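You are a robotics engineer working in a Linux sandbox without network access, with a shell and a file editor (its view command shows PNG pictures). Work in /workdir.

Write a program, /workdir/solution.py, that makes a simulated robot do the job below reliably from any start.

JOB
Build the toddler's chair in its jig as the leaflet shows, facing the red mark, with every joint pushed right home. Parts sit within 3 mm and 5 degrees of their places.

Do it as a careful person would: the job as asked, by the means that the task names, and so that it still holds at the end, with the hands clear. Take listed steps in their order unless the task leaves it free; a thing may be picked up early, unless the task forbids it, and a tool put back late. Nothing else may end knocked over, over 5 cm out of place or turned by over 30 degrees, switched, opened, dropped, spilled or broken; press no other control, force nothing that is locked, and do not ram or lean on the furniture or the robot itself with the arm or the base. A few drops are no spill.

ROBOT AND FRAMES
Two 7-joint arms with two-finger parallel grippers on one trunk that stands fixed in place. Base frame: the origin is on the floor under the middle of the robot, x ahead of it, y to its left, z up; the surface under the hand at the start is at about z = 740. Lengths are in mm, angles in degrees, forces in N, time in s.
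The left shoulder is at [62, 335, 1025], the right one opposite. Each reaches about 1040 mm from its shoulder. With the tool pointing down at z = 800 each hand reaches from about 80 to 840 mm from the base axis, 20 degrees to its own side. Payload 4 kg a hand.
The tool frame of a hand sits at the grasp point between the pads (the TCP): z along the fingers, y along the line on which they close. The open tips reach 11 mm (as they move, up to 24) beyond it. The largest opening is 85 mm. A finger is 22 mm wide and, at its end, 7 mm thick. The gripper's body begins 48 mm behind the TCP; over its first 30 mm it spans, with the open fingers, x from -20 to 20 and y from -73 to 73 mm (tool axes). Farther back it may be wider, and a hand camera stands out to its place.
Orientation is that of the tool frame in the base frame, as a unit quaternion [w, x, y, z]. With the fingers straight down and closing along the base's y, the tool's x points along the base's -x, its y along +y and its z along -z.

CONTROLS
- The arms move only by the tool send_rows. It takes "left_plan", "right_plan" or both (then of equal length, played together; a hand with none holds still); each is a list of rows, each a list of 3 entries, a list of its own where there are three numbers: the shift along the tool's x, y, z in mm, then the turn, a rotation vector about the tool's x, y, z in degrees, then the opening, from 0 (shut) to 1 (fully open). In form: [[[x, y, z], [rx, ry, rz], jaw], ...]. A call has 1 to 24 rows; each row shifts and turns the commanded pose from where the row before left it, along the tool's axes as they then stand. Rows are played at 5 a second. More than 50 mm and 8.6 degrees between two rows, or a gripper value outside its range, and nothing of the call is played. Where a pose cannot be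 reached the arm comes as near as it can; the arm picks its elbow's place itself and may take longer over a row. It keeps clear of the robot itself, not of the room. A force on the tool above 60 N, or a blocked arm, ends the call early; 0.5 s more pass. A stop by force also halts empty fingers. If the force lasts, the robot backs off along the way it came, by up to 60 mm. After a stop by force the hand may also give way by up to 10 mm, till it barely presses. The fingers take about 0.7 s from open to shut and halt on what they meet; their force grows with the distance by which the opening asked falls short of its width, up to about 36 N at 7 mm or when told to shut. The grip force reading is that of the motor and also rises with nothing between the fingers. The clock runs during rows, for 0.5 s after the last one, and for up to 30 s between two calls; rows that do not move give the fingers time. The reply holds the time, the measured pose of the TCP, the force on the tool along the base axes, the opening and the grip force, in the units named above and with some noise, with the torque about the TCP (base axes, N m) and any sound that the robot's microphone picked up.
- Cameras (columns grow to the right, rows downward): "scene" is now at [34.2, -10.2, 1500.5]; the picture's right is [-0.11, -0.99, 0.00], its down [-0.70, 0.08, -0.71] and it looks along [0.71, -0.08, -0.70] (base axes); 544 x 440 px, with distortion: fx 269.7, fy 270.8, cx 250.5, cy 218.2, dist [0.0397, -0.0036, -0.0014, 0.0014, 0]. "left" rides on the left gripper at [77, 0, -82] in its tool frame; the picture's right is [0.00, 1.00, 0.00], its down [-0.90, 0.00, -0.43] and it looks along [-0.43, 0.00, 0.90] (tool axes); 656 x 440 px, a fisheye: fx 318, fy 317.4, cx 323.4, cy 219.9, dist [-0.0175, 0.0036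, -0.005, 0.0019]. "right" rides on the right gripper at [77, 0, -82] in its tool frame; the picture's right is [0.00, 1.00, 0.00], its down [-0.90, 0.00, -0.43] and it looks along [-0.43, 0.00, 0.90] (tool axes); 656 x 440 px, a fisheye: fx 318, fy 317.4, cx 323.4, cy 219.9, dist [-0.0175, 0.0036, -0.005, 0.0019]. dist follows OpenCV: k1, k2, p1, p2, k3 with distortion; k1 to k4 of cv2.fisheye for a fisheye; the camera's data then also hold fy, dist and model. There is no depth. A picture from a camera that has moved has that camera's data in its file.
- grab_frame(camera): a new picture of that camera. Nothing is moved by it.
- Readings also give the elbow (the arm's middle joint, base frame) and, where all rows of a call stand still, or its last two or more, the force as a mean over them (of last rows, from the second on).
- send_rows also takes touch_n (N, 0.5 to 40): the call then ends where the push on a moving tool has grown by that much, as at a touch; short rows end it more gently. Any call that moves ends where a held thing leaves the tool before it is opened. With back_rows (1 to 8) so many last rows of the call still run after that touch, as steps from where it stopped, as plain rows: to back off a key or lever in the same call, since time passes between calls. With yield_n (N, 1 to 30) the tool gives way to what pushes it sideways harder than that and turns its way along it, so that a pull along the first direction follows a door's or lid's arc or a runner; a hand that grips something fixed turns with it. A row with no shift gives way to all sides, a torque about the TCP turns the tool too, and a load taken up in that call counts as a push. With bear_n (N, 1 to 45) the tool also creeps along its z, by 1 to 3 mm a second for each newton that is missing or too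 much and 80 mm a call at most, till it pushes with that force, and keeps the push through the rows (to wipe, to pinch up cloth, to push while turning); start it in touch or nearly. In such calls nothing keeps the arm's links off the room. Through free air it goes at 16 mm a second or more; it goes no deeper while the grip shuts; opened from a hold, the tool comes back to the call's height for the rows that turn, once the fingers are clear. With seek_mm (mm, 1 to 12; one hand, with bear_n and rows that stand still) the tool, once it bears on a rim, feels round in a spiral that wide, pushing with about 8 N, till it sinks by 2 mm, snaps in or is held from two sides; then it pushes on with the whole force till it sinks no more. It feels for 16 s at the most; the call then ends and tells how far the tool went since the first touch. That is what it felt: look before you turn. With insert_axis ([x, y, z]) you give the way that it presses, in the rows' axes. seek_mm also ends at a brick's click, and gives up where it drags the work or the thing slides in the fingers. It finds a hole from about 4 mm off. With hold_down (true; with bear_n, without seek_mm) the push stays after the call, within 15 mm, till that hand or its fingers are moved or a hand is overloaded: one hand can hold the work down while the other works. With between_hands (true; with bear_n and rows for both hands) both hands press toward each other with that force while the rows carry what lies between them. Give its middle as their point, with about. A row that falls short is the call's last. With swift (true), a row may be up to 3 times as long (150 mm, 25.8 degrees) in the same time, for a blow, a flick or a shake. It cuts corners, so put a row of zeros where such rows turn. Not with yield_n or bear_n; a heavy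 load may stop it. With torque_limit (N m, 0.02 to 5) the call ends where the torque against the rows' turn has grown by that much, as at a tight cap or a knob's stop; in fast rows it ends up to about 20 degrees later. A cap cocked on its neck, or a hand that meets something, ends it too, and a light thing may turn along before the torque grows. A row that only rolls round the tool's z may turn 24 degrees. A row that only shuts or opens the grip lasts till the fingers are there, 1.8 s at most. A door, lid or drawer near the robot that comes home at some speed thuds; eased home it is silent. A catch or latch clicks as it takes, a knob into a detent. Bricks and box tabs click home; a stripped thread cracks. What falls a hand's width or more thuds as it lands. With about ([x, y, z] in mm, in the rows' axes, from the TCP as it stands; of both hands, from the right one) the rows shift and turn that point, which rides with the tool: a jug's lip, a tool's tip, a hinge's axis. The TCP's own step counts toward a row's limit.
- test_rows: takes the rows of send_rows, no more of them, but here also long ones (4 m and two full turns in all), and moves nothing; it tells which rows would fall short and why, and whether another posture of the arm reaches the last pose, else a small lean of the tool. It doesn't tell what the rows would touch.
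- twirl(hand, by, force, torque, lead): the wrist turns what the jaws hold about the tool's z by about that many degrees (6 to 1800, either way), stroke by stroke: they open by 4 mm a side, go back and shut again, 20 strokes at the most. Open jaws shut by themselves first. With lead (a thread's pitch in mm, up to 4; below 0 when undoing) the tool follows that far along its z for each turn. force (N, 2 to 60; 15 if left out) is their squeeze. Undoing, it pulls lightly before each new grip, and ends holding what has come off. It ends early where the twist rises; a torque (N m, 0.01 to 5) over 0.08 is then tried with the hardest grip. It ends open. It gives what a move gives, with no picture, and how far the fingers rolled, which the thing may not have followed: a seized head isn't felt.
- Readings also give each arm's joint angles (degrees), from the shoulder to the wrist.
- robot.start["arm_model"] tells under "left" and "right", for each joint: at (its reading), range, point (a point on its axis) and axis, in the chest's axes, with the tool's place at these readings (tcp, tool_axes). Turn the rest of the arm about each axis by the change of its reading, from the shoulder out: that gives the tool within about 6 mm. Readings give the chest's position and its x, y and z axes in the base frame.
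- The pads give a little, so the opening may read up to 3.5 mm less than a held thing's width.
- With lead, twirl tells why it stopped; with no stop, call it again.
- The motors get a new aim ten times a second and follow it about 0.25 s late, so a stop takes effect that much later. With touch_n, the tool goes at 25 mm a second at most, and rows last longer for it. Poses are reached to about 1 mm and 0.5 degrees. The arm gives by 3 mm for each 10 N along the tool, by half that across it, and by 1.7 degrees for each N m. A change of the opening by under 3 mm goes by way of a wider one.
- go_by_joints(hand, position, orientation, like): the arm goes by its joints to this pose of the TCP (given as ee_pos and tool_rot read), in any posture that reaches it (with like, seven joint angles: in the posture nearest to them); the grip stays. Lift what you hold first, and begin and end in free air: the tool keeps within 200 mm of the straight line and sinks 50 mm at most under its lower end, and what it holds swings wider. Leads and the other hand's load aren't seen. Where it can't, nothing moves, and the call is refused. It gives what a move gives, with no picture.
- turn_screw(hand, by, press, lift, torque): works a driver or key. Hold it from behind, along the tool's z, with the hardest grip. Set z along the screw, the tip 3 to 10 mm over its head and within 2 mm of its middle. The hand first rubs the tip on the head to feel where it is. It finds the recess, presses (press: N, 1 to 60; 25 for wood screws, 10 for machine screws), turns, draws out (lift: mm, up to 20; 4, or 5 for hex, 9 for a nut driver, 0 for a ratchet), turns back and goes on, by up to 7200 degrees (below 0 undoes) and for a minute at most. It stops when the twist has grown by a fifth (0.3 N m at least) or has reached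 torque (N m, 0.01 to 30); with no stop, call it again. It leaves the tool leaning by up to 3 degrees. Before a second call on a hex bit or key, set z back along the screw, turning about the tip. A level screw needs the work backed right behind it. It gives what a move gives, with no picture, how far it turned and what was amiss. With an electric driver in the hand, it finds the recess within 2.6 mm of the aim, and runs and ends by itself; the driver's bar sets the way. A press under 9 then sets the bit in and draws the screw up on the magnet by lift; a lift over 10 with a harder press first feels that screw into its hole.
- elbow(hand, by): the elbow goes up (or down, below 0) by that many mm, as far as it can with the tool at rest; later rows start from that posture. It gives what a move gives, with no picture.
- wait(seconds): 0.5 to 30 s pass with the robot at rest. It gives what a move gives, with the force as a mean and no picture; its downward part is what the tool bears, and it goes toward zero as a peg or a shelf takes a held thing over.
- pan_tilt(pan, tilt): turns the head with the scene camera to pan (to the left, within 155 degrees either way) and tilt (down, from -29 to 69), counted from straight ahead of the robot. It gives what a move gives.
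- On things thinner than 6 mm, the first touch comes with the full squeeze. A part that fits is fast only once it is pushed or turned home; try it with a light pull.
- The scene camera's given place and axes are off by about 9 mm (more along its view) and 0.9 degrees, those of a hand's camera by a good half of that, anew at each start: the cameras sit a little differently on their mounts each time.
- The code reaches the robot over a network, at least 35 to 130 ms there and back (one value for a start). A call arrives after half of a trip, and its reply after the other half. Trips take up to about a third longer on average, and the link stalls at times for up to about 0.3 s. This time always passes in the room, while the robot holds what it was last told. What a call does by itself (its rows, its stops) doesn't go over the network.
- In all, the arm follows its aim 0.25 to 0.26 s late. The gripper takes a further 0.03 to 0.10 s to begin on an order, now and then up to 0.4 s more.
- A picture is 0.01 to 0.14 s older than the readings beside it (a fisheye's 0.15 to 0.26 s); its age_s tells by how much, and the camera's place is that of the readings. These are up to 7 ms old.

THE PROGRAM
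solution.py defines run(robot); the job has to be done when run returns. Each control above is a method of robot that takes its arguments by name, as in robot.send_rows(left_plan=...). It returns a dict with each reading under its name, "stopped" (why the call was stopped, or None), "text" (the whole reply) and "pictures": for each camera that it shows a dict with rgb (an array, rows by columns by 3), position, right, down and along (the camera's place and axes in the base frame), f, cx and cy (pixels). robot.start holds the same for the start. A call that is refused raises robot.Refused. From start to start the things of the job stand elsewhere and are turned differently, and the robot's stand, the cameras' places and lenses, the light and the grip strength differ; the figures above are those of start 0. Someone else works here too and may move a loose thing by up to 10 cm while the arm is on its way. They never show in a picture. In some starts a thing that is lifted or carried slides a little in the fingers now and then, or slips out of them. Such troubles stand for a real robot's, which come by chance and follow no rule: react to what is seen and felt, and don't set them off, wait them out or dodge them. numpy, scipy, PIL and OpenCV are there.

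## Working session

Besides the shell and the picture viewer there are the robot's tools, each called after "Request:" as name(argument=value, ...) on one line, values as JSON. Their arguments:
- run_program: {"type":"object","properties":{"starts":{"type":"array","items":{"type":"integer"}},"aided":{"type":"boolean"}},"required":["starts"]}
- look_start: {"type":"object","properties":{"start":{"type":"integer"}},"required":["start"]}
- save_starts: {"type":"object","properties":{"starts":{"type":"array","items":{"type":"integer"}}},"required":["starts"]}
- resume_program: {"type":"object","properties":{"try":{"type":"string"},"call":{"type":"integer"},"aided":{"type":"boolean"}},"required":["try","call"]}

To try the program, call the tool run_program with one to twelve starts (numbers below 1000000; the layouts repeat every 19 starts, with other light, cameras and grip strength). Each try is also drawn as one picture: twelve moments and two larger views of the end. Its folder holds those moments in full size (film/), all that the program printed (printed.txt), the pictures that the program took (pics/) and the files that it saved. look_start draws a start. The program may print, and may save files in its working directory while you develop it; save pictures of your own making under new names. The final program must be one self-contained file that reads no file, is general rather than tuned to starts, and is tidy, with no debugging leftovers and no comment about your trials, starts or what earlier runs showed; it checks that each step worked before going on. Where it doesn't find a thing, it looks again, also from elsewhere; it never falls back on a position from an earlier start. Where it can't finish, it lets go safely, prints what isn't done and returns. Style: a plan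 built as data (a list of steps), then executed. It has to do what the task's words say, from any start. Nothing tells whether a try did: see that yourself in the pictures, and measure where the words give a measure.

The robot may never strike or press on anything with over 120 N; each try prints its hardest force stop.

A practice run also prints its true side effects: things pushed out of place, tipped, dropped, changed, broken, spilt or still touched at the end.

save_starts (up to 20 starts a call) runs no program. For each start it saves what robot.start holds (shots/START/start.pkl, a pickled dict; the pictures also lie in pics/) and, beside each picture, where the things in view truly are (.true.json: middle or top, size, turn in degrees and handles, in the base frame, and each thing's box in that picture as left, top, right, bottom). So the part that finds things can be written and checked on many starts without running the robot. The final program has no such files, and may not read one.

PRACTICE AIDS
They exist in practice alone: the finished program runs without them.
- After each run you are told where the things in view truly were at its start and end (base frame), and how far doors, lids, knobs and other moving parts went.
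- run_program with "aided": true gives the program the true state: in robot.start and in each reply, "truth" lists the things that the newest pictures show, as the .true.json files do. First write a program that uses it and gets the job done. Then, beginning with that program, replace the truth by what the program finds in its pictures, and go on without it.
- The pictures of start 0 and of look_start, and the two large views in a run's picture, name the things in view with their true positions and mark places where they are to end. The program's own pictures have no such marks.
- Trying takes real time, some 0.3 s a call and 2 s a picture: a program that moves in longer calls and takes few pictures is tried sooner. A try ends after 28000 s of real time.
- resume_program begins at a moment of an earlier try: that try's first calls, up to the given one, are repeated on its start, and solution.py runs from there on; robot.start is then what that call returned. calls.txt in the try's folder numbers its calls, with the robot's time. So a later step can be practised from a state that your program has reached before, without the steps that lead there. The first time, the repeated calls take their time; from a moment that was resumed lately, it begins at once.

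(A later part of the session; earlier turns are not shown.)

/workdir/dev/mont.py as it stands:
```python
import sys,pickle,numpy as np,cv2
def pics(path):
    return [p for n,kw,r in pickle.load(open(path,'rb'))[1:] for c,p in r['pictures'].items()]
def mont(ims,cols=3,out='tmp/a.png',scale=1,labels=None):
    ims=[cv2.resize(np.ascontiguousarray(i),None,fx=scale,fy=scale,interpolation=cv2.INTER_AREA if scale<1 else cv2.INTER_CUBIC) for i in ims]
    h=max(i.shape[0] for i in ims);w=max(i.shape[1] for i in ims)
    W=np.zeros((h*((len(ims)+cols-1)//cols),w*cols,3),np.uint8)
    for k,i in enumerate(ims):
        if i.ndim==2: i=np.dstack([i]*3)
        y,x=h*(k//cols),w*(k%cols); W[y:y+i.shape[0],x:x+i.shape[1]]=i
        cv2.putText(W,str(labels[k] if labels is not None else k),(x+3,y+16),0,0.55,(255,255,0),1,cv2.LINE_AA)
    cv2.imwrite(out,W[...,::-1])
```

```bash
cd /workdir; cat src/h_*.py src/i_*.py
```

```text
# ---------------------------------------------------------------------------- choosing grasps

ACROSS = {"x": turn(z=90), "y": np.eye(4), "z": turn(x=90)}

# For each kind: the axes across which it is gripped and its width there; then, each with its cost,
# the spots along its x, those along its z, and how far the pads reach past the spot.
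RAIL_HOLDS = [("y", 18, {0: 0, 25: 2, 50: 6}, {17: 0}, {12: 0, 4: 2, -4: 4}),
              ("z", 34, {0: 0, 58: 7}, {17: 0}, {5: 0, 0: 2})]
HOLDS = {
    "leg": [("xy", 38, {0: 0}, {102: 0, 120: 2, 65: 3, 28: 3}, {14: 0, -4: 4})],
    "plain rail": RAIL_HOLDS,
    "pinned rail": RAIL_HOLDS,
    "board": [("y", 56, {0: 0, 15: 3, 35: 8, 65: 16}, {8: 0}, {5: 0, 1: 1.5})],
    "peg": [("xy", 12, {0: 0}, {39: 0, 15: 0, 47: 2, 7: 2}, {8: 0, 3: 1}),
            ("z", 54, {0: 8}, {27: 0}, {4: 0})],
    "post": [("xy", 28, {0: 0}, {152: 0, 110: 3, 75: 6}, {10: 0, -2: 4})],
    "slat": [("y", 8, {0: 0, 12: 1, 24: 2, 36: 4}, {19: 0}, {12: 0, 2: 2}),
             ("z", 24, {0: 0, 20: 2, 40: 4}, {19: 0}, {1.5: 0, -2: 4})],
    "top rail": [("y", 24, {0: 0, 20: 1, 40: 4}, {26: 0}, {16: 0, 2: 2}),
                 ("z", 52, {0: 0, 20: 3}, {26: 0}, {8: 0, 0: 2})],
}
LEAST_GAP = 1.0
ASIDE = "aside"


@dataclass(eq=False)
class Grasp:
    """The tool's pose in the frame of a part, and the part's width there."""
    pose: np.ndarray
    width: float
    cost: float = 0.0


@dataclass(eq=False)
class Approach:
    """The hand looks from lookout, swings to entry, goes straight to tool and leaves by exit."""
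    lookout: Stance
    entry: Stance
    tool: np.ndarray
    exit: np.ndarray
    opening: float
    cost: float


@dataclass(eq=False)
class Carry:
    """One hand takes one part to the place of a step."""
    hand: Hand
    body: Body
    grasp: Grasp
    skew: tuple
    pick: Approach
    step: Step
    put: Approach


@functools.cache
def grasps_of(kind):
    grasps = []
    for axes, width, along_x, along_z, bites in HOLDS[kind]:
        probes = probes_of(hand_shape(width - 8))
        behind_pads = probes[probes[:, 2] < finger_reach(width) - 47]
        along_x = {sign * x: cost for x, cost in along_x.items() for sign in (1, -1)}
        pitches = np.arange(0, 360, 7.5)
        for axis, x, z, bite, pitch, flip in itertools.product(axes, along_x, along_z, bites, pitches, (0, 180)):
            skew = np.radians(abs((pitch + 45) % 90 - 45))
            tip = (bite - 11 * np.sin(skew)) / np.cos(skew)
            pose = shift(x, 0, z) @ ACROSS[axis] @ turn(y=pitch) @ turn(z=flip) @ shift(z=tip - finger_reach(width))
            if SHAPES[kind].distance(apply(pose, behind_pads)).min() > 0:
                grasps.append(Grasp(pose, width, along_x[x] + along_z[z] + bites[bite]))
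    return grasps


def symmetries(kind):
    """The turns that leave a part as it was."""
    yaws = {"leg": (0,), "post": (0,), "peg": (0, 90, 180, 270)}.get(kind, (0, 180))
    turns = [turn(z=yaw) for yaw in yaws]
    if kind in ("plain rail", "board", "slat", "peg"):
        turns += [pose @ shift(z=SHAPES[kind].high[2]) @ turn(x=180) for pose in turns]
    return turns


def slant_of(tool):
    """The angle between the fingers and straight down."""
    return 180 - lean_of(tool)


def way_out(hand, tool, body, opening, bodies):
    """The pose straight back from tool where the fingers are clear of body, and the least gap so far."""
    probes, between = probes_of(hand_shape(round(opening))), probes_of(finger_shape(0))
    upward = [unit(UP - tool[2, 1] * tool[:3, 1])] if abs(tool[2, 1]) < 0.7 else []
    for direction in upward + [-tool[:3, 2]]:
        gap = 15.0
        for distance in range(0, 110, 6):
            pose = shift(*direction * distance) @ tool
            gap = hand.room.gap(apply(pose, probes), bodies, gap)
            if gap < LEAST_GAP or gap_to(apply(pose, probes), [body], 5) < LEAST_GAP:
                break
            if gap_to(apply(pose, between), [body], 15) > 10:
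                if hand.stance(pose):
                    return pose, gap
                break
    return None, 0.0


def lookout_over(hand, tool, rise):
    """A stance that much over the tool pose, drawn toward the shoulder as far as reach demands."""
    inward = unit((shoulder_of(hand.side) - tool[:3, 3]) * [1, 1, 0])
    stances = (hand.stance(shift(*inward * distance + rise * UP) @ tool) for distance in (0, 20, 40, 70))
    return next(filter(None, stances), None)


def approach(hand, rise, entry, tool, leave, opening, gap, bodies):
    """The approach by these poses, if the arm can take them all in one posture."""
    stances = [lookout_over(hand, entry, rise), *map(hand.stance, (entry, tool, leave))]
    if not all(stances):
        return None
    joints = np.array([stance.joints for stance in stances])
    if np.ptp(joints, axis=0).max() > 60 or min(hand.arm_gap(q, bodies, hand.other.rest) for q in joints[::2]) < 10:
        return None
    if hand.room.gap(apply(stances[0].tool, probes_of(hand_shape(85))), bodies, 10) < 8:
        return None
    strain = max(0.0, (abs(joints) - JOINT_LIMITS).max() + 10) + max(0.0, 28 - joints[1:, 3].min())
    return Approach(stances[0], stances[1], tool, leave, opening, 8 / (gap + 1) + strain / 8)


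def pick_approach(hand, body, grasp, skew):
    """With a skew, a roll and a yaw, the fingers close aslant, and the part rights itself between them."""
    square = body.pose @ grasp.pose
    spot, axis = apply(square, [0, 0, 15]), unit(square[[1, 0, 2], 1] * [1, -1, 0])
    tool = shift(*spot) @ turn(z=skew[1]) @ turn(*skew[0] * axis) @ shift(*-spot) @ square
    if not hand.stance(tool):
        return None
    bodies = hand.room.besides(body)
    for spare, cost in ((14, 0), (7, 3)):
        opening = min(85.0, grasp.width + spare + 0.5 * norm(skew))
        entry, gap = way_out(hand, tool, body, opening, bodies)
        if entry is not None:
            rise = max(40.0, TABLE_Z + LEG_HEIGHT + 45 - entry[2, 3])
            lifted = shift(z=TENON + 12 if body.kind == "post" else 42) @ tool
            way = approach(hand, rise, entry, tool, lifted, opening, gap, bodies)
            return way and replace(way, cost=way.cost + cost)
    return None


def put_approach(hand, step, grasp, bodies):
    """The approach that takes a part so held as near to home as the hand has room to go."""
    home, opening = step.place @ grasp.pose, grasp.width + 6
    entry = shift(z=step.depth + 6) @ home
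    if not hand.stance(entry):
        return None
    probes = apply(home, probes_of(hand_shape(round(opening))))
    early, gap = None, 15.0
    for height in np.linspace(step.depth + 6, 0, 23):
        here = hand.room.gap(probes + height * UP, bodies, gap)
        if here < (3 if step.kind == "slat" else LEAST_GAP):
            break
        early, gap = height, here
    if early is None or early > step.early:
        return None
    tool = shift(z=early) @ home
    leave, _ = way_out(hand, tool, part(step.kind, shift(z=early) @ step.place), opening, bodies)
    if leave is None:
        return None
    if abs(tool[2, 1]) < 0.7 and entry[2, 3] > leave[2, 3]:
        leave = entry
    way = approach(hand, 30, entry, tool, leave, opening, gap, bodies)
    return way and replace(way, cost=way.cost + slant_of(tool) / 10 + early / 6)


def free_places(room, body):
    """Places in the stand or on the table, easy to reach, where a part can be set down for a new grip."""
    others = room.besides(body)
    for holder, yaw in itertools.product(room.holders, (0, 90, 180, 270)):
        if holder.kind == body.kind and not any(holder.overlaps(other) for other in others if other in room.loose):
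            depth = TABLE_Z + STAND_HEIGHT - holder.pose[2, 3]
            yield Step(ASIDE, body.kind, holder.pose @ turn(z=yaw), depth, depth - 18)
    attitudes = [] if body.kind in ("post", "peg") else [np.eye(4)]
    if lean_of(body.pose) > 45:
        sides = [turn(x=90), turn(x=-90)] + ([turn(y=90), turn(y=-90)] if body.kind in SQUARE else [turn(x=180)])
        attitudes.append(max(sides, key=lambda side: side[2, :3] @ body.pose[2, :3]))
    relief, (x, y, _) = Relief(others), room.jig.middle
    clearance = cv2.distanceTransform(np.uint8(relief.heights < TABLE_Z + 1), cv2.DIST_L2, 3)
    spots = np.array([(x + dx, y + dy) for dx in range(-130, 200, 10) for dy in range(-540, 481, 10)])
    for attitude, yaw, side in itertools.product(attitudes, (90, 0, 180, 270, 45, 135, 225, 315), (1, -1)):
        pose = resting(body.kind, turn(z=yaw) @ attitude, TABLE_Z).pose
        outlines = spots[:, None] + apply(pose, body.shape.edge_points[::3])[:, :2]
        gaps = sample(clearance, outlines - relief.ORIGIN).min(1) * (outlines[..., 0].min(1) > x - 155)
        handy = [500, 280 * side * np.sign(body.middle[1] - y)]
        best = np.argmax(np.where(gaps > 12, 8 * np.minimum(gaps, 55) - norm(spots - handy, axis=1), -np.inf))
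        if gaps[best] > 12:
            yield Step(ASIDE, body.kind, shift(*spots[best]) @ pose, 4, 4)


def skews_of(body):
    """The rolls and yaws by which the fingers may close askew on a part."""
    upright = lean_of(body.pose) < 8
    most = {"post": 0, "peg": 0, "leg": 10, "board": 15}.get(body.kind, 35) if upright else 30
    rolls = [(roll, 0) for roll in range(-most, most + 1, 5 if upright else 10)]
    return rolls + ([] if upright else list(itertools.product((-20, 0, 20), (-25, 25))))


class Planner:
    """Chooses the hand, the part and the grasp for a step."""

    def __init__(self, room):
        self.room, self.picks = room, {}

    def pick(self, hand, body, grasp, skew):
        key = hand, body.pose.tobytes(), grasp, skew
        if key not in self.picks:
            self.picks[key] = pick_approach(hand, body, grasp, skew)
        return self.picks[key]

    def direct(self, step, parts):
        """The cheapest way for one hand to carry one of the parts to the step's place, or None."""
        room = self.room
        put_for = functools.cache(lambda hand, same, grasp, body: put_approach(hand, same, grasp, room.besides(body)))
        alike = [replace(step, place=step.place @ symmetry) for symmetry in symmetries(step.kind)]
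        options = []
        for body, grasp in itertools.product(parts, grasps_of(step.kind)):
            taken = slant_of(body.pose @ grasp.pose)
            for same, hand in itertools.product(alike, room.hands) if taken < 80 else []:
                given = slant_of(same.place @ grasp.pose)
                cost = grasp.cost + taken / 20 + given / 10 + max(0.0, -hand.side * body.middle[1]) / 100
                if given < 95:
                    options += [(cost + abs(roll) / 3 + abs(yaw) / 2, hand, body, grasp, (roll, yaw), same)
                                for roll, yaw in skews_of(body)]
        best, least = None, np.inf
        for cost, hand, body, grasp, skew, same in sorted(options, key=lambda option: option[0]):
            if cost + 2 > least:
                break
            pick = self.pick(hand, body, grasp, skew)
            put = pick and put_for(hand, same, grasp, body)
            if put:
                total = cost + pick.cost + put.cost + abs(pick.lookout.joints - put.lookout.joints).max() / 120
                if total < least:
                    best, least = Carry(hand, body, grasp, skew, pick, same, put), total
        return best

    def carry(self, step, parts):
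        """A carry to the step's place; else to a place from where there is one; else into the open."""
        carry, halfway = self.direct(step, parts), None
        if carry:
            return carry
        for body in parts:
            for stop in free_places(self.room, body):
                carry = self.direct(stop, [body])
                if carry:
                    pose, body.pose = body.pose, stop.place
                    onward = self.direct(step, [body])
                    body.pose = pose
                    if onward:
                        return carry
                    if not any(max(offset_of(stop.place, used)) < 30 for used in self.room.stops):
                        halfway = halfway or (carry, stop)
        if halfway:
            self.room.stops.append(halfway[1].place)
        return halfway and halfway[0]


# ---------------------------------------------------------------------------- looking round

# Views over the table: how far beyond the jig, how far to the hand's side of it, and the slant.
SURVEY = {"left": [(-90, 330, 0), (210, 330, -10), (290, 100, -20)],
          "right": [(-140, 0, 5), (-130, 330, 0), (100, 460, 0), (290, 380, -15), (290, 100, -15), (0, 170, 0)]}
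# Close views of the jig: how far before its middle, distance, heading and slant.
CLOSE_VIEWS = [(40, 250, 270, 35), (0, 260, 180, 0), (40, 230, 90, 25)]


def look_from(hand, tools):
    """A list with the view from the first of these tool poses that the hand can safely get to."""
    if not hand.other.load:
        hand.other.park()
    for stance in filter(None, map(hand.stance, tools)):
        if hand.gap_at(stance.joints) > 15:
            with contextlib.suppress(Refused):
                hand.travel(stance)
                return [hand.look()]
    return []


def look_down(hand, x, y, slant=0.0, z=TABLE_Z + 20):
    """A list with a view of a spot from above, as near to that slant as reach and room allow."""
    tries = itertools.product((0, 50, 100), (380, 450, 320, 520), (0, -15, -30))
    return look_from(hand, (looking_at([x, y - np.sign(y) * inward, z], distance, 180, slant + more)
                            for inward, distance, more in tries))


def look_across(hand, target):
    """A list with a view of a spot from the side."""
    x, y, _ = target - shoulder_of(hand.side)
    bearing = np.degrees(np.arctan2(y, x))
    tries = itertools.product((45, 30), (300, 370, 440), (-30, -60, 0), (180, 0))
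    return look_from(hand, (looking_at(target, distance, bearing + hand.side * round_by + over, -slant if over else slant)
                            for slant, distance, round_by, over in tries))


def look_over_table(room, centre):
    return [view for hand in room.hands[::-1] for beyond, aside, slant in SURVEY[hand.name]
            for view in look_down(hand, centre[0] + beyond, centre[1] + hand.side * aside, slant)]


def survey(room):
    """Finds the jig, calibrates the hand cameras on it, and finds the kit."""
    unseen = Shape([box((300, 1200), 800, (TABLE_Z, TABLE_Z + 220))], 500)
    room.bodies = [Body("unseen", unseen, np.eye(4))]
    views = [hand.view_of(room.robot.start["pictures"][hand.name]) for hand in room.hands]
    jig = find_jig(views) or find_jig(look_over_table(room, (550, 0)))
    if jig is None:
        raise Trouble("the jig is nowhere to be seen")
    for offset in ((0, 0), (60, 50)):
        views += look_over_table(room, jig.middle[:2] + offset)
        jig = calibrate(jig, views)
        kit = find_kit(views, jig)
        if len(kit) > sum(count for _, count, _ in KIT):
            break
    room.bodies = [jig, find_wall(views, jig), *kit]
    for hand in room.hands:
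        for before, distance, heading, slant in CLOSE_VIEWS:
            views += look_from(hand, (looking_at(jig.middle - [before, 0, 0], distance + more, hand.side * heading, slant)
                                      for more in (0, 40, 80)))
    jig.pose = calibrate(jig, views).pose
    for body in kit:
        body.pose = fit(body, views, [2, 2, 0, 0, 0, 2], room.besides(body)).pose
    room.jig, room.views = jig, views
    room.loose = [body for body in kit if body.kind in HOLDS]
    room.holders = [body.at(body.pose) for body in kit if body.kind in ("post", "peg")]
    note('survey', len(views), len(kit), jig.pose[:3, 3], [h.mount.error for h in room.hands], round(agreement(jig, views)[0], 2))


def still_there(room, body, views):
    """False if the views show that a body is not at its known place."""
    share, amount = agreement(body, views, room.besides(body))
    if share < 0.4 and amount > 60:
        share, amount = agreement(fit(body, views, [1, 1, 0, 0, 0, 1], room.besides(body), (2, 2)),
                                  views, room.besides(body))
    return share > 0.35 or amount < 60


def review(room, body, view):
    """Measures a part anew before it is gripped; False if it or a neighbour has gone."""
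    others = room.besides(body)
    level = abs(body.pose[2, :3]).max() > 0.9999
    seen = fit(body, [view], [3, 3, 0, 0, 0, 3] if level else [1, 1, 0.2, 0.2, 0.2, 1], others)
    seen = identify(seen, [*room.views, view], others)
    note('seen', off(seen.pose, body.pose), np.round(agreement(seen, [view], others), 2).tolist())
    if seen.kind == body.kind and norm(seen.middle - body.middle) < 8:
        body.pose = seen.pose
    for other in room.loose:
        if norm(other.middle - body.middle) < 230 and not still_there(room, other, [view]):
            note('NOT THERE', other.kind, other.middle, agreement(other, [view], room.besides(other)))
            room.lose(other)
    return not room.lost


def search(room):
    """Looks for the lost parts round where they last were, and then over the whole table."""
    x, y, _ = room.lost[0].middle
    note('== search', room.lost[0].kind, room.lost[0].middle, state=state_of(room))
    hand = room.hands[int(y > room.jig.middle[1])]
    hand.grip(85)
    views = [view for beyond, aside, slant in ((-40, 0, -25), (0, 130, 0), (40, 0, 15), (0, -130, 0))
             for view in look_down(hand, x + beyond, y + aside, slant)]
    for centre, half_size in (((x, y), (300, 300)), (room.jig.middle + [130, 0, 0], (370, 620))):
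        for body in [*room.loose, *room.built.values()]:
            if not still_there(room, body, views):
                note('NOT THERE', body.kind, body.middle, agreement(body, views, room.besides(body)))
                room.lose(body)
        for body in list(room.lost):
            seen = body if evidence(body, views, room.bodies) > 25 else None
            seen = seen or find_stray(body.kind, views, centre, half_size, room.bodies)
            if seen:
                note('FOUND', seen.kind, seen.middle, seen.middle - body.middle, 'lean', round(lean_of(seen.pose)), np.round(agreement(seen, views, room.bodies), 2).tolist())
                room.lost.remove(body)
                room.lay(seen)
        room.views = views
        if not room.lost:
            return
        views = views + look_over_table(room, room.jig.middle)
    missing, room.lost = room.lost, []
    raise Trouble(f"a {missing[0].kind} is nowhere to be seen")
```

```bash
cd /workdir; cat src/j_*.py; cat dev/rec.py dev/mk.py dev/ed.py
```

```text
# ---------------------------------------------------------------------------- building

TOUCH_N, PUSH_N = 6.0, 9.0
MOST_ATTEMPTS = 12
SEEK = [(0, 0), (0, 0), (1.8, 0), (-1.8, 0), (0, 1.8), (0, -1.8)]


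def reach_for(room, step):
    """Brings a hand over a part for the step and makes sure of its place; returns the carry."""
    parts = [body for body in room.loose if body.kind == step.kind]
    if not parts:
        room.lost.append(part(step.kind, step.place))
        raise Trouble(f"no {step.kind} is at hand")
    carry = Planner(room).carry(step, parts)
    if not carry:
        raise Trouble(f"no hand can bring a {step.kind} to its place")
    hand = carry.hand
    note('==', carry.step.name, carry.body.middle, cdesc(carry), state=state_of(room))
    hand.other.park()
    hand.travel(carry.pick.lookout)
    hand.grip(85)
    thought = carry.body.pose
    if not review(room, carry.body, hand.look()) or max(offset_of(carry.body.pose, thought)) > 3:
        raise Trouble("the parts do not lie as they were last seen")
    carry.pick.tool = carry.body.pose @ inverse(thought) @ carry.pick.tool
    return carry


def pick_up(carry):
    hand, body, way = carry.hand, carry.body, carry.pick
    hand.grip(way.opening)
    hand.travel(way.entry)
    blocked = hand.line(way.tool, 5, touch_n=TOUCH_N) and offset_of(hand.tool, way.tool)[0] > 3
    if not blocked:
        hand.hone(way.tool, 1.2)
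        hand.grip(0)
    if blocked or not -4 < hand.opening - carry.grasp.width < 4 + norm(carry.skew) / 2:
        note('BAD GRIP', blocked, hand.opening, off(hand.tool, way.tool))
        hand.grip(way.opening)
        hand.line(way.entry.tool, 10)
        hand.travel(way.lookout)
        hand.room.lose(body)
        raise Trouble(f"the fingers did not close on the {body.kind}")
    hand.load = body.at(inverse(carry.grasp.pose))
    if not any(carry.skew):
        # The fingers centre and square the part between them; along the pads it stays where it was.
        miss = inverse(hand.tool) @ way.tool
        hand.load.pose = shift(*miss[:3, 3] * [1, 0, 1]) @ turn(y=turn_of(miss)[1]) @ hand.load.pose
    hand.room.remove(body)
    gripped = hand.opening
    if hand.line(shift(z=way.exit[2, 3] - way.tool[2, 3]) @ hand.aim, 5, touch_n=25):
        raise Trouble(f"the {body.kind} does not come free")
    if any(carry.skew): note('rolled', gripped, hand.opening)


def measure_load(hand, views):
    """Fits the held part to the views; it may have slid or swung about the line on which the fingers close."""
    tool, bodies, thought = hand.tool, hand.room.bodies, hand.held
    pads = tool @ shift(z=12) @ turn(y=np.degrees(np.arctan2(tool[2, 0], tool[2, 2])))
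    play = 0.1 if len(views) == 1 and thought.kind == "post" else 1.0
    options = [fit(thought, views, [0.15, 0.3, 3, 0.2, play, 0.2], bodies, about=pads)]
    for across, down, swing in ((0, 24, 3 * play), (3, 16, 30), (25, 6, 6)):
        slid = settle(thought, views, [across, 0, down, 0, swing, 0], bodies, pads, 1200)
        options.append(fit(slid, views, np.clip([across, 0, down, 0, swing, 0], 0.2, 3), bodies, about=pads))
    shares = [agreement(option, views, bodies)[0] for option in options]
    merits = shares - np.array([0, 0.04, 0.1, 0.12])
    # A single view cannot tell small shifts along its rays, so those count for little.
    plain = options[int(np.argmax(merits[:2]))]
    for i, option in enumerate(options[2:], 2):
        pixels = [[view.project(apply(body.pose, body.shape.corners)) for view in views] for body in (plain, option)]
        if np.median(norm(np.subtract(*pixels), axis=2), axis=1).max() < 4:
            merits[i] -= 0.2
    best = int(np.argmax(merits))
    note('held', hand.opening, off(options[best].pose, thought.pose), np.round(shares, 2).tolist(), truth_off(options[best]))
    hand.load = options[best].at(inverse(tool) @ options[best].pose)


def board_offset(hand, step, views):
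    """How far the hole in the board lies off the mortise under it, for a peg or a post."""
    boards = [body for body in hand.room.built.values() if body.kind == "board"]
    if step.kind not in ("peg", "post") or step.name == ASIDE or not boards:
        return np.zeros(3)
    mortise = step.place[:3, 3]
    board = min(boards, key=lambda body: norm(body.middle - mortise))
    if len(views) > 1:
        others = [hand.held, *hand.room.besides(board)]
        board.pose = fit(settle(board, views, [4, 4, 0, 0, 0, 1.5], others), views, [2, 2, 0, 0, 0, 1], others).pose
    holes = apply(board.pose, [[-HALF_PITCH, 0, 0], [HALF_PITCH, 0, 0]])
    return min((holes - mortise) * [1, 1, 0], key=norm)


def set_in(hand, step, way):
    """Lowers the held part into its place; returns the approach and how far from home it still is.

    A part that stands on the rim is lifted and tried again. One that binds in its joint is left
    there to be pushed, since drawing it out would lift its neighbours.
    """
    room = hand.room
    early = way.tool[2, 3] - way.entry.tool[2, 3] + step.depth + 6
    for failures, seek in enumerate(SEEK):
        hand.travel(way.lookout)
        views = [hand.look()]
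        if failures:
            views += look_across(hand.other, step.place[:3, 3] + (step.depth + 20) * UP)
            hand.other.park()
        measure_load(hand, views)
        home = shift(*seek) @ step.place @ inverse(hand.load.pose)
        if max(offset_of(shift(z=early) @ home, way.tool)) > 4:
            way = put_approach(hand, step, Grasp(inverse(hand.load.pose), hand.opening), room.bodies)
            if way is None:
                raise Trouble(f"the {step.kind} has slid too far in the fingers")
            early = way.tool[2, 3] - home[2, 3]
        aside = board_offset(hand, step, views)
        entry = shift(*aside + (step.depth + 6) * UP) @ home
        hand.travel(hand.stance(entry) or way.entry)
        try:
            hand.hone(entry, 0.7)
            touched = False
            if norm(aside) > 1.5:
                note('aside', aside)
                touched = hand.line(shift(z=-BOARD_HEIGHT) @ hand.aim, 4, touch_n=TOUCH_N)
                touched = touched or hand.line(shift(*-aside) @ hand.aim, 2, touch_n=TOUCH_N)
            sink = hand.tool[2, 3] - home[2, 3] - (early if early > 1 else -10)
            touched = touched or hand.line(shift(z=-sink) @ hand.aim, 4, touch_n=PUSH_N)
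        except Slipped:
            note('SLIPPED at the place')
            return way, step.depth
        short = hand.tool[2, 3] - home[2, 3]
        note('in', touched, off(hand.tool, home), round(early, 1), hand.reading('ft_force'))
        if short < max(early + 4, step.depth - 7 - BOARD_HEIGHT * (norm(aside) > 0)):
            return way, short if touched else max(short, 3.0)
        hand.line(shift(z=entry[2, 3] - hand.tool[2, 3]) @ hand.tool, 5)
    raise Trouble(f"the {step.kind} does not go into its place")


def let_go(hand, step, way):
    """Opens the fingers and draws them off the part, which is then taken to lie at the step's place."""
    body, hand.load = part(step.kind, step.place), None
    hand.room.lay(body)
    hand.grip(way.opening)
    if hand.room.readings.get('heard'): note('HEARD', hand.room.readings['heard'])
    leave = way.exit[:3, 3] - way.tool[:3, 3]
    leave[2] = max(way.exit[2, 3] - hand.aim[2, 3], min(leave[2], 30))
    hand.line(shift(*leave) @ hand.aim, 10)
    return body


def push_home(hand, body, seen):
    """Presses on a part's top with the shut fingers; returns how far from home it stays, or None."""
    room = hand.room
    high_end = seen.pose[2, 0] * seen.pose[:3, 0] * [1, 1, 0]
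    spot = body.middle + (18 * unit(high_end) if norm(high_end) > 0.03 and body.kind not in SQUARE else 0)
    column = spot + np.outer(np.arange(0, 120, 0.25), UP)
    top = column[body.distance(column) < 0][-1]
    start = max(seen.middle[2] - body.middle[2], 0.0) + 14
    inward = unit((shoulder_of(hand.side) - top) * [1, 1, 0])
    probes, options = probes_of(hand_shape(0)), []
    for slant, heading, yaw in itertools.product(range(0, 60, 10), (0, -25, 25), range(0, 360, 30)):
        tool = turn(*slant * apply(turn(z=heading), np.cross(UP, inward))) @ turn(z=yaw) @ DOWN
        tips = apply(tool, box(11, 7, (finger_reach(0),) * 2))
        lowest = tips[tips[:, 2] < tips[:, 2].min() + 2]
        tool = shift(*top - [*lowest.mean(0)[:2], tips[:, 2].min()]) @ tool
        stance = hand.stance(shift(z=start) @ tool)
        gaps = (room.gap(apply(tool, probes) + z * UP, room.bodies, 8) for z in np.arange(6, start + 6, 12))
        if stance and hand.stance(shift(z=-14) @ tool) and all(gap > 4 for gap in gaps):
            options.append((slant + abs(stance.joints - hand.joints).max() / 4, stance, tool))
    if not options:
        note('NO PUSH')
        return None
    _, stance, tool = min(options, key=lambda option: option[0])
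    hand.grip(0)
    hand.travel(stance)
    touched = hand.line(shift(z=-14) @ tool, 4, touch_n=PUSH_N)
    short = hand.tool[2, 3] - tool[2, 3]
    note('pushed', touched, round(slant_of(tool)), off(hand.tool, tool)[:3])
    hand.line(stance.tool, 10)
    return short


def inspect(hand, body, lookout, rise):
    """Where a part that was set in really is, or None; it may stand up to rise short of home."""
    others = hand.room.besides(body)
    hand.travel(lookout)
    hand.grip(85)
    views = [hand.look()]
    for slant in (-30, 10, None):
        raised = settle(body.at(shift(z=rise / 2) @ body.pose), views, [3, 3, 4 + rise / 2, 4, 4, 2], others)
        options = [fit(body, views, [1, 1, 0.2, 0.1, 0.1, 0.5], others), fit(raised, views, [2] * 6, others)]
        shares = [agreement(option, views, others)[0] for option in options]
        seen = options[int(shares[1] > shares[0] + 0.1 and max(offset_of(options[1].pose, body.pose)) > 4.5)]
        note('placed', off(seen.pose, body.pose), np.round(shares, 2).tolist(), truth_off(body))
        if slant is None or max(shares) > 0.45 and sits_at(seen, body):
            return seen if max(shares) > 0.4 else None
        views += look_down(hand, *body.middle[:2], slant, body.middle[2] - 100)


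def sits_at(seen, body):
    return norm(seen.middle - body.middle) < 2.8 and offset_of(seen.pose, body.pose)[1] < 4


def make_sure(hand, step, body, way, short):
    """Pushes home a part that was let go short of it; returns where it then is, or None if it is gone."""
    if step.kind == "peg" and step.name != ASIDE:
        # A seated peg looks much like its empty hole, so it is felt for.
        short = push_home(hand, body, body.at(shift(z=short) @ body.pose))
        if short is not None and short < 2.5:
            return body if short > -2.2 else None
    seen = inspect(hand, body, way.lookout, max(short or 0.0, 0.0))
    for _ in range(3 * (step.name != ASIDE)):
        if seen is None or sits_at(seen, body) and (short or 0.0) < 2:
            break
        short = push_home(hand, body, seen)
        if not sits_at(seen, body):
            seen = inspect(hand, body, way.lookout, seen.middle[2] - body.middle[2])
    return seen


def carry_out(room, step):
    """Fetches a part for the step, sets it in, pushes it home and checks it."""
    carry = reach_for(room, step)
    hand = carry.hand
    pick_up(carry)
    way, short = set_in(hand, carry.step, carry.put)
    body = let_go(hand, carry.step, way)
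    seen = make_sure(hand, carry.step, body, way, short)
    if seen is None:
        room.lose(body)
        raise Trouble(f"the {step.kind} is not where it was put")
    if not sits_at(seen, body):
        body.pose = seen.pose
        raise Trouble(f"the {step.kind} does not sit right")
    if carry.step.name == step.name:
        room.loose.remove(body)
        room.built[step.name] = body
        if step.kind == "board":
            body.pose = shift(z=body.middle[2] - seen.middle[2]) @ seen.pose


def empty_hands(room):
    """Sets aside whatever a hand still holds."""
    for hand in room.hands:
        if hand.load:
            grasp = Grasp(inverse(hand.load.pose), hand.opening)
            for stop in free_places(room, hand.held):
                way = put_approach(hand, stop, grasp, room.bodies)
                if way:
                    let_go(hand, stop, set_in(hand, stop, way)[0])
                    break
            else:
                raise Trouble(f"there is no place to set down the {hand.load.kind}")


def build(room, steps):
    """Works on the first step that is not done, till all are or one has failed too often."""
    attempts = collections.Counter()
    while step := next((step for step in steps if step.name not in room.built), None):
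        attempts[step] += 1
        if attempts[step] > MOST_ATTEMPTS:
            return
        try:
            empty_hands(room)
            if room.lost:
                search(room)
            else:
                carry_out(room, step)
        except Trouble as trouble:
            note(f"TROUBLE {step.name}: {trouble}", room.readings.get('heard') or '')
            if isinstance(trouble, Slipped):
                room.lose(trouble.body)


def run(robot):
    room = Room(robot)
    start(room)
    steps = [replace(step, place=room.jig.pose @ shift(z=PLATE) @ step.place) for step in PLAN]
    build(room, steps)
    print('NOT DONE', [step.name for step in steps if step.name not in room.built])
    for hand in room.hands:
        hand.park()




import pickle, time, traceback
_run = run
class _Rec:
    def __init__(s, robot):
        s._r=robot; s.start=robot.start; s.Refused=robot.Refused; s.log=[('start',{},s.lean(robot.start))]; s.t=0
    def lean(s,r):
        r=dict(r); r['pictures']={c:{k:v for k,v in p.items() if k!='rgb'} for c,p in r.get('pictures',{}).items()}; return r
    def __getattr__(s,n):
        def f(**kw):
            t=time.time(); r=getattr(s._r,n)(**kw); s.t+=time.time()-t; s.log.append((n,kw,s.lean(r))); return r
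        return f
NOTES=[]; LOG=open('notes.txt','w')
def note(*a, **k):
    if a:
        print(f'[{len(REC.log)-1}]', *a, file=LOG, flush=True)
        if a[0][:3].isupper(): print(f'[{len(REC.log)-1}]', *a)
    if k: NOTES.append((len(REC.log)-1,k))
def run(robot):
    global REC
    np.set_printoptions(precision=1,suppress=True,linewidth=160)
    REC=_Rec(robot); t=time.time()
    try: _run(REC)
    except Exception: print(traceback.format_exc(limit=-3)); print(traceback.format_exc(),file=LOG,flush=True)
    finally:
        pickle.dump(REC.log,open('log.pkl','wb')); pickle.dump(NOTES,open('notes.pkl','wb'))
        print('real',round(time.time()-t),'in calls',round(REC.t),'cpu',round(time.process_time()))

def off(a, b):
    return np.r_[a[:3, 3] - b[:3, 3], b[:3,:3] @ turn_of(inverse(b) @ a)]
def truth_off(body):
    T = [r['truth'] for n, kw, r in REC.log if r.get('truth')]
    T = [t for t in (T[-1] if T else []) if body.kind.split()[0] in t['name']]
    if not T: return ''
    t = min(T, key=lambda t: norm(t['centre'] - body.middle))
    return f"true {t['centre'] - body.middle} tilt {t['tilt']}"
def cdesc(c): return f"{c.hand.name[0]} s{slant_of(c.pick.tool):.0f}/{slant_of(c.put.tool):.0f} r{c.skew[0]},{c.skew[1]} g{c.grasp.cost} e{c.put.tool[2,3]-(c.step.place@c.grasp.pose)[2,3]:.0f}"
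def state_of(room):
    return dict(bodies=[(b.kind, b.pose.tolist(), b in room.loose) for b in room.bodies], mounts=[h.mount.error.tolist() for h in room.hands], built={n: room.bodies.index(b) for n, b in room.built.items()}, lost=[(b.kind, b.pose.tolist()) for b in room.lost], holders=[(b.kind, b.pose.tolist()) for b in room.holders])
def start(room):
    if not RESUME: return survey(room)
    room.bodies = [part(k, np.array(p)) for k, p, l in RESUME['bodies']]
    room.loose = [b for b, x in zip(room.bodies, RESUME['bodies']) if x[2]]
    room.jig = room.bodies[0]
    room.built = {n: room.bodies[i] for n, i in RESUME['built'].items()} if 'built' in RESUME else dict(zip([s.name for s in PLAN], [b for b in room.besides(*room.loose) if b.kind in HOLDS]))
    room.lost, room.holders = ([part(k, np.array(p)) for k, p in RESUME.get(key, [])] for key in ('lost', 'holders'))
    for h, m in zip(room.hands, RESUME['mounts']): h.mount.error = np.array(m)
"""mk.py [run_dir step_name_or_index] builds a dev solution.py"""
import sys,glob,pickle
s=''.join(open(f).read() for f in sorted(glob.glob('/workdir/src/[a-y]_*.py')))
res=None
if len(sys.argv)>1:
    N=[(c,k['state']) for c,k in pickle.load(open(sys.argv[1]+'/notes.pkl','rb')) if 'state' in k]
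    c,res=[x for x in N if x[0]<=int(sys.argv[2])][-1]; print('state of call',c)
open('/workdir/solution.py','w').write(s+open('/workdir/dev/rec.py').read()+f'\nDEBUG=False\nRESUME={res!r}\n')
def sub(f,*pairs):
    p='/workdir/src/'+[x for x in __import__('os').listdir('/workdir/src') if x.startswith(f+'_')][0] if len(f)==1 else f
    s=open(p).read()
    for a,b in zip(pairs[::2],pairs[1::2]):
        assert s.count(a)==1,(f,s.count(a),a)
        s=s.replace(a,b)
    open(p,'w').write(s)
```

```bash
cd /workdir; cat dev/h.py dev/t11.py dev/t10.py dev/mkstates.py
```

```text
import glob,pickle,time,sys,os
for f in sorted(glob.glob('/workdir/src/[a-y]_*.py')): exec(compile(open(f).read(),f,'exec'))
exec(open('/workdir/dev/mont.py').read())
np.set_printoptions(precision=2,suppress=True,linewidth=160)
def tool_of(r,h):
    q=r[h+'_tool_rot'];T=shift(*r[h+'_ee_pos']);T[:3,:3]=Rotation.from_quat([*q[1:],q[0]]).as_matrix();return T
def load_views(path,mounts):
    V=[];last=None
    for n,kw,r in pickle.load(open(path,'rb')):
        if 'time_s' in r: last=r
        if n=='start': continue
        for c,p in r.get('pictures',{}).items():
            if c=='scene': continue
            v=View(p,mounts[c],tool_of(last,c),last[c+'_opening']); v.hand=c; v.reading=last; v.truth=r.get('truth'); V.append(v)
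    return V
def overlay(v,bodies,zoom=3,crop=True,others=(),size=None):
    im=cv2.resize(v.rgb,None,fx=zoom,fy=zoom,interpolation=cv2.INTER_CUBIC);A=[]
    for b in bodies:
        o=Outline(v,b,[x for x in [*bodies,*others] if x is not b])
        if not len(o.points): continue
        px,_=o.drawn(b.pose);px=(px+.5)*zoom-.5;A.append(px)
        for p,c in zip(px,o.contour): cv2.circle(im,(int(round(p[0])),int(round(p[1]))),1 if zoom>1.5 else 0,(0,255,255) if c else (255,0,255),-1)
    if crop and A:
        A=np.vstack(A);lo=np.maximum(A.min(0)-8*zoom,0).astype(int);hi=(A.max(0)+8*zoom).astype(int);im=im[lo[1]:hi[1],lo[0]:hi[0]]
        if im.shape[0]>im.shape[1]: im=np.rot90(im)
    if size:
        k=min(size[0]/im.shape[1],size[1]/im.shape[0]); im=cv2.resize(np.ascontiguousarray(im),None,fx=k,fy=k,interpolation=cv2.INTER_AREA)
    return im
def B(kind,x,y,z,yaw): return Body(kind,SHAPES[kind],shift(x,y,z)@turn(z=yaw))
def desc(b): return f"{b.kind} {b.pose[:3,3]} yaw {np.degrees(np.arctan2(b.pose[1,0],b.pose[0,0])):.2f} lean {lean_of(b.pose):.2f}"
def dimfit(make,d0,pose,views,others=(),spread=(3,3,0,0,0,2),its=4):
    """fits dimensions by moving the sampled edge points with the nearest corners"""
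    from scipy.optimize import minimize
    d=np.array(d0,float);b=Body('x',Shape(make(*d)),pose)
    def sc(d,b):
        bb=Body('x',Shape(make(*d)),b.pose);bb=fit(bb,views,spread,others,reaches=(2,2));return agreement(bb,views,others)[0],bb
    best,b=sc(d,b)
    for st in (1,0.5,0.25)[:its]:
        for i in range(len(d)):
            for sg in (1,-1):
                moved=False
                while True:
                    e=d.copy();e[i]+=sg*st;s,bb=sc(e,b)
                    if s>best: best,b,d,moved=s,bb,e,True
                    else: break
                if moved: break
    print('dims',d,'score',round(best,3),desc(b));return b
import json
NAMES={'slotted leg':'leg','plain rail':'plain rail','pinned rail':'pinned rail','seat board':'board','square peg':'peg','grooved post':'post'}
def truth_bodies(things): return [B(NAMES[t['name']],*t['centre'][:2],t['foot_top_z'][0],t['yaw']) for t in things]
def start_truth(s):
    seen={}
    for f in glob.glob(f'/workdir/shots/{s}/pics/*.true.json'):
        for t in json.load(open(f))['things']: seen[(t['name'],tuple(t['centre']))]=t
    return truth_bodies(seen.values())
def start_views(s):
    st=pickle.load(open(f'/workdir/shots/{s}/start.pkl','rb'))
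    return [View(st['pictures'][h],Mount(),tool_of(st,h),85) for h in ('left','right')]
def load_run(d,mounts=None):
    """log, views (each with .call) of a recorded try"""
    mounts=mounts or {'left':Mount(),'right':Mount()}
    L=pickle.load(open(d+'/log.pkl','rb'));files={c:sorted(glob.glob(f'{d}/pics/*_{c}.png'),key=lambda f:int(os.path.basename(f).split('_')[0])) for c in ('left','right','scene')}
    V=[]
    for i,(n,kw,r) in enumerate(L):
        if 'time_s' in r: last=r
        for c,p in r.get('pictures',{}).items():
            f=files[c].pop(0)
            if c=='scene': continue
            p=dict(p,rgb=cv2.imread(f)[...,::-1].copy())
            v=View(p,mounts[c],tool_of(last,c),min(85,max(0,last[c+'_opening']))); v.hand=c; v.reading=last; v.truth=r.get('truth'); v.call=i; v.tool=tool_of(last,c); V.append(v)
    return L,V,mounts
def load_cal(s):
    cal=pickle.load(open('/workdir/tmp/cal.pkl','rb'))
    d=[d for d in cal if d.endswith(f'start{s}')][0]
    L,V,M=load_run('/workdir/'+d)
    for h in M: M[h].error=cal[d][1][h]
    return L,V,Body('jig',SHAPES['jig'],cal[d][0])
DEBUG=False
def fake_room(s):
    class R: pass
    r=R(); r.start=pickle.load(open(f'/workdir/shots/{s}/start.pkl','rb')); room=Room(r)
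    room.bodies=[part(k,p) for k,p in pickle.load(open(f'/workdir/tmp/kit{s}.pkl','rb'))]
    room.jig=jig=room.bodies[0]; T=start_truth(s)
    if s in (6,14): room.bodies=[b for b in room.bodies if b.kind!='leaflet']+[part('leaflet',jig.pose@shift(280,200))]
    for b in room.bodies:
        if b.kind=='post': b.pose=min(T,key=lambda x:norm(x.middle-b.middle)).pose
    room.loose=[b for b in room.bodies if b.kind in HOLDS]
    return room,[replace(st,place=jig.pose@shift(z=PLATE)@st.place) for st in PLAN]
def cdesc(c): return f"{c.hand.name[0]} s{slant_of(c.pick.tool):.0f}/{slant_of(c.put.tool):.0f} r{c.skew[0]},{c.skew[1]} g{c.grasp.cost} e{c.put.tool[2,3]-(c.step.place@c.grasp.pose)[2,3]:.0f}"
def plan_view(bodies,k=0.5,marks=()):
    im=np.full((int(850*k),int(1300*k),3),255,np.uint8)
    P=lambda p:np.stack([(600-p[...,1])*k,(1130-p[...,0])*k],-1).astype(np.int32)
    for b in bodies:
        for pc in b.shape.pieces: cv2.polylines(im,[cv2.convexHull(P(apply(b.pose,pc)))],True,(200,100,0) if b.kind in HOLDS else (0,0,160),1)
    for sd in (1,-1): cv2.circle(im,tuple(map(int,P(shoulder_of(sd)))),int(728*k),(0,200,0),1)
    for m in marks: cv2.circle(im,tuple(map(int,P(np.array(m)))),5,(255,0,0),-1)
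    return im
def load(d):
    L,V,M=load_run(d); N=[(c,k['state']) for c,k in pickle.load(open(d+'/notes.pkl','rb')) if 'state' in k]
    M['right'].error=np.array(N[-1][1]['mounts'][0]);M['left'].error=np.array(N[-1][1]['mounts'][1])
    return L,{v.call:v for v in V},N
NAMES.update({'ladder slat':'slat','arched top rail':'top rail'})
def room_at(L,N,call):
    class R: pass
    r=R(); r.start=[x[2] for x in L[:call+1] if 'time_s' in x[2]][-1]; room=Room(r)
    st=[s for c,s in N if c<=call][-1]
    room.bodies=[part(k,np.array(p)) for k,p,l in st['bodies']]; room.loose=[b for b,x in zip(room.bodies,st['bodies']) if x[2] is True]; room.jig=room.bodies[0]
    for h,m in zip(room.hands,st['mounts']): h.mount.error=np.array(m)
    return room,[replace(s,place=room.jig.pose@shift(z=PLATE)@s.place) for s in PLAN]
def note(*a,**k): print(*a)
def off(a, b): return np.r_[a[:3, 3] - b[:3, 3], b[:3,:3] @ turn_of(inverse(b) @ a)]
def drop_case(n,kinds=None):
    global STATES
    if 'STATES' not in globals(): STATES=pickle.load(open('/workdir/tmp/states.pkl','rb'))
    g=np.random.default_rng(n); s=n%19; k=g.choice([i for i,st in enumerate(PLAN) if not kinds or st.kind in kinds])
    room,steps=fake_room(s); bs,i,H=STATES[s][k]
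    room.bodies=[part(a,p) for a,p,l in bs]; room.loose=[b for b,x in zip(room.bodies,bs) if x[2]]; room.jig=room.bodies[0]; room.holders=[part(*h) for h in H]
    room.built=dict(enumerate(b for b in room.besides(*room.loose) if b.kind in HOLDS))
    b=room.bodies[i]; st=steps[k]; room.remove(b); R=Relief(room.bodies,2000)
    while True:
        share=0 if g.random()<0.5 else g.random()
        xy=(b.middle+share*(part(st.kind,st.place).middle-b.middle))[:2]+g.normal(0,70 if b.kind in SQUARE else 35,2)
        yaw=g.uniform(0,360) if b.kind in SQUARE else np.degrees(np.arctan2(b.pose[1,0],b.pose[0,0]))+g.normal(0,20)
        roll=0 if b.kind=='board' or 'rail' in b.kind and g.random()<0.4 else g.choice([90,-90])
        att=turn(z=yaw)@turn(x=roll)@turn(z=90*g.integers(4)*(b.kind in SQUARE))
        c=resting(b.kind,att,TABLE_Z); c.pose=shift(*xy)@c.pose; d=R.rest(c)
        tilt=norm(turn_of(inverse(c.pose)@d.pose))
        if tilt<(30 if b.kind!='peg' else 22) and xy[0]>room.jig.middle[0]-170 and d.middle[2]<935: break
    room.lay(d); return room,st,d,tilt
exec(open('dev/h.py').read())
def note(*a,**k): pass
bad=0;a,b=int(sys.argv[1]),int(sys.argv[2])
for n in range(a,b):
    room,st,d,tilt=drop_case(n,sys.argv[3:]); t=time.time(); out=[]; where=f"{n} {d.kind} {(d.middle-room.jig.middle*[0,1,0]).round()} jx{room.jig.middle[0]:.0f} lean {lean_of(d.pose):.0f} tilt {tilt:.0f}"
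    try:
        for i in range(5):
            c=Planner(room).carry(st,[d])
            if not c: raise Trouble()
            out.append(cdesc(c))
            if c.step.name!=ASIDE: break
            d.pose=c.step.place
        else: out.append('LOOP'); bad+=1
    except Trouble: out.append('NONE'); bad+=1
    print(where,f'{time.time()-t:.0f}s',' > '.join(out),flush=True)
print('bad',bad,'of',b-a)
exec(open('dev/h.py').read())
for s in map(int,sys.argv[1:]):
    room,steps=fake_room(s); t=time.time(); out=[]
    for st in steps:
        P=[b for b in room.loose if b.kind==st.kind]
        try:
            c=plan_carry(room,st,P); via=''
            if c.step.name=='table': via=cdesc(c)+' VIA '; c.body.pose=c.step.place; c=plan_carry(room,st,P)
            b=c.body
            if via or c.roll and st.kind not in ('slat','top rail'): out.append(f"{st.name}:{via}{cdesc(c)}")
        except Trouble: b=P[0]; out.append(f"{st.name}:NONE {b.middle[:2].round()}")
        room.loose.remove(b); b.pose=st.place
    print(s,room.jig.middle[:2].round(),round(time.time()-t),' | '.join(out),flush=True)
exec(open('dev/h.py').read())
out={}
for s in range(19):
    room,steps=fake_room(s); out[s]=[]
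    H=[(b.kind,b.pose.copy()) for b in room.loose if b.kind in('post','peg')]
    for st in steps:
        P=[b for b in room.loose if b.kind==st.kind]
        b=(direct_carry(room,st,P) or Carry(*[None,P[0]]+[None]*5)).body
        out[s].append(([(x.kind,x.pose.copy(),x in room.loose) for x in room.bodies],room.bodies.index(b),H))
        room.loose.remove(b); b.pose=st.place
pickle.dump(out,open('tmp/states.pkl','wb'))
```

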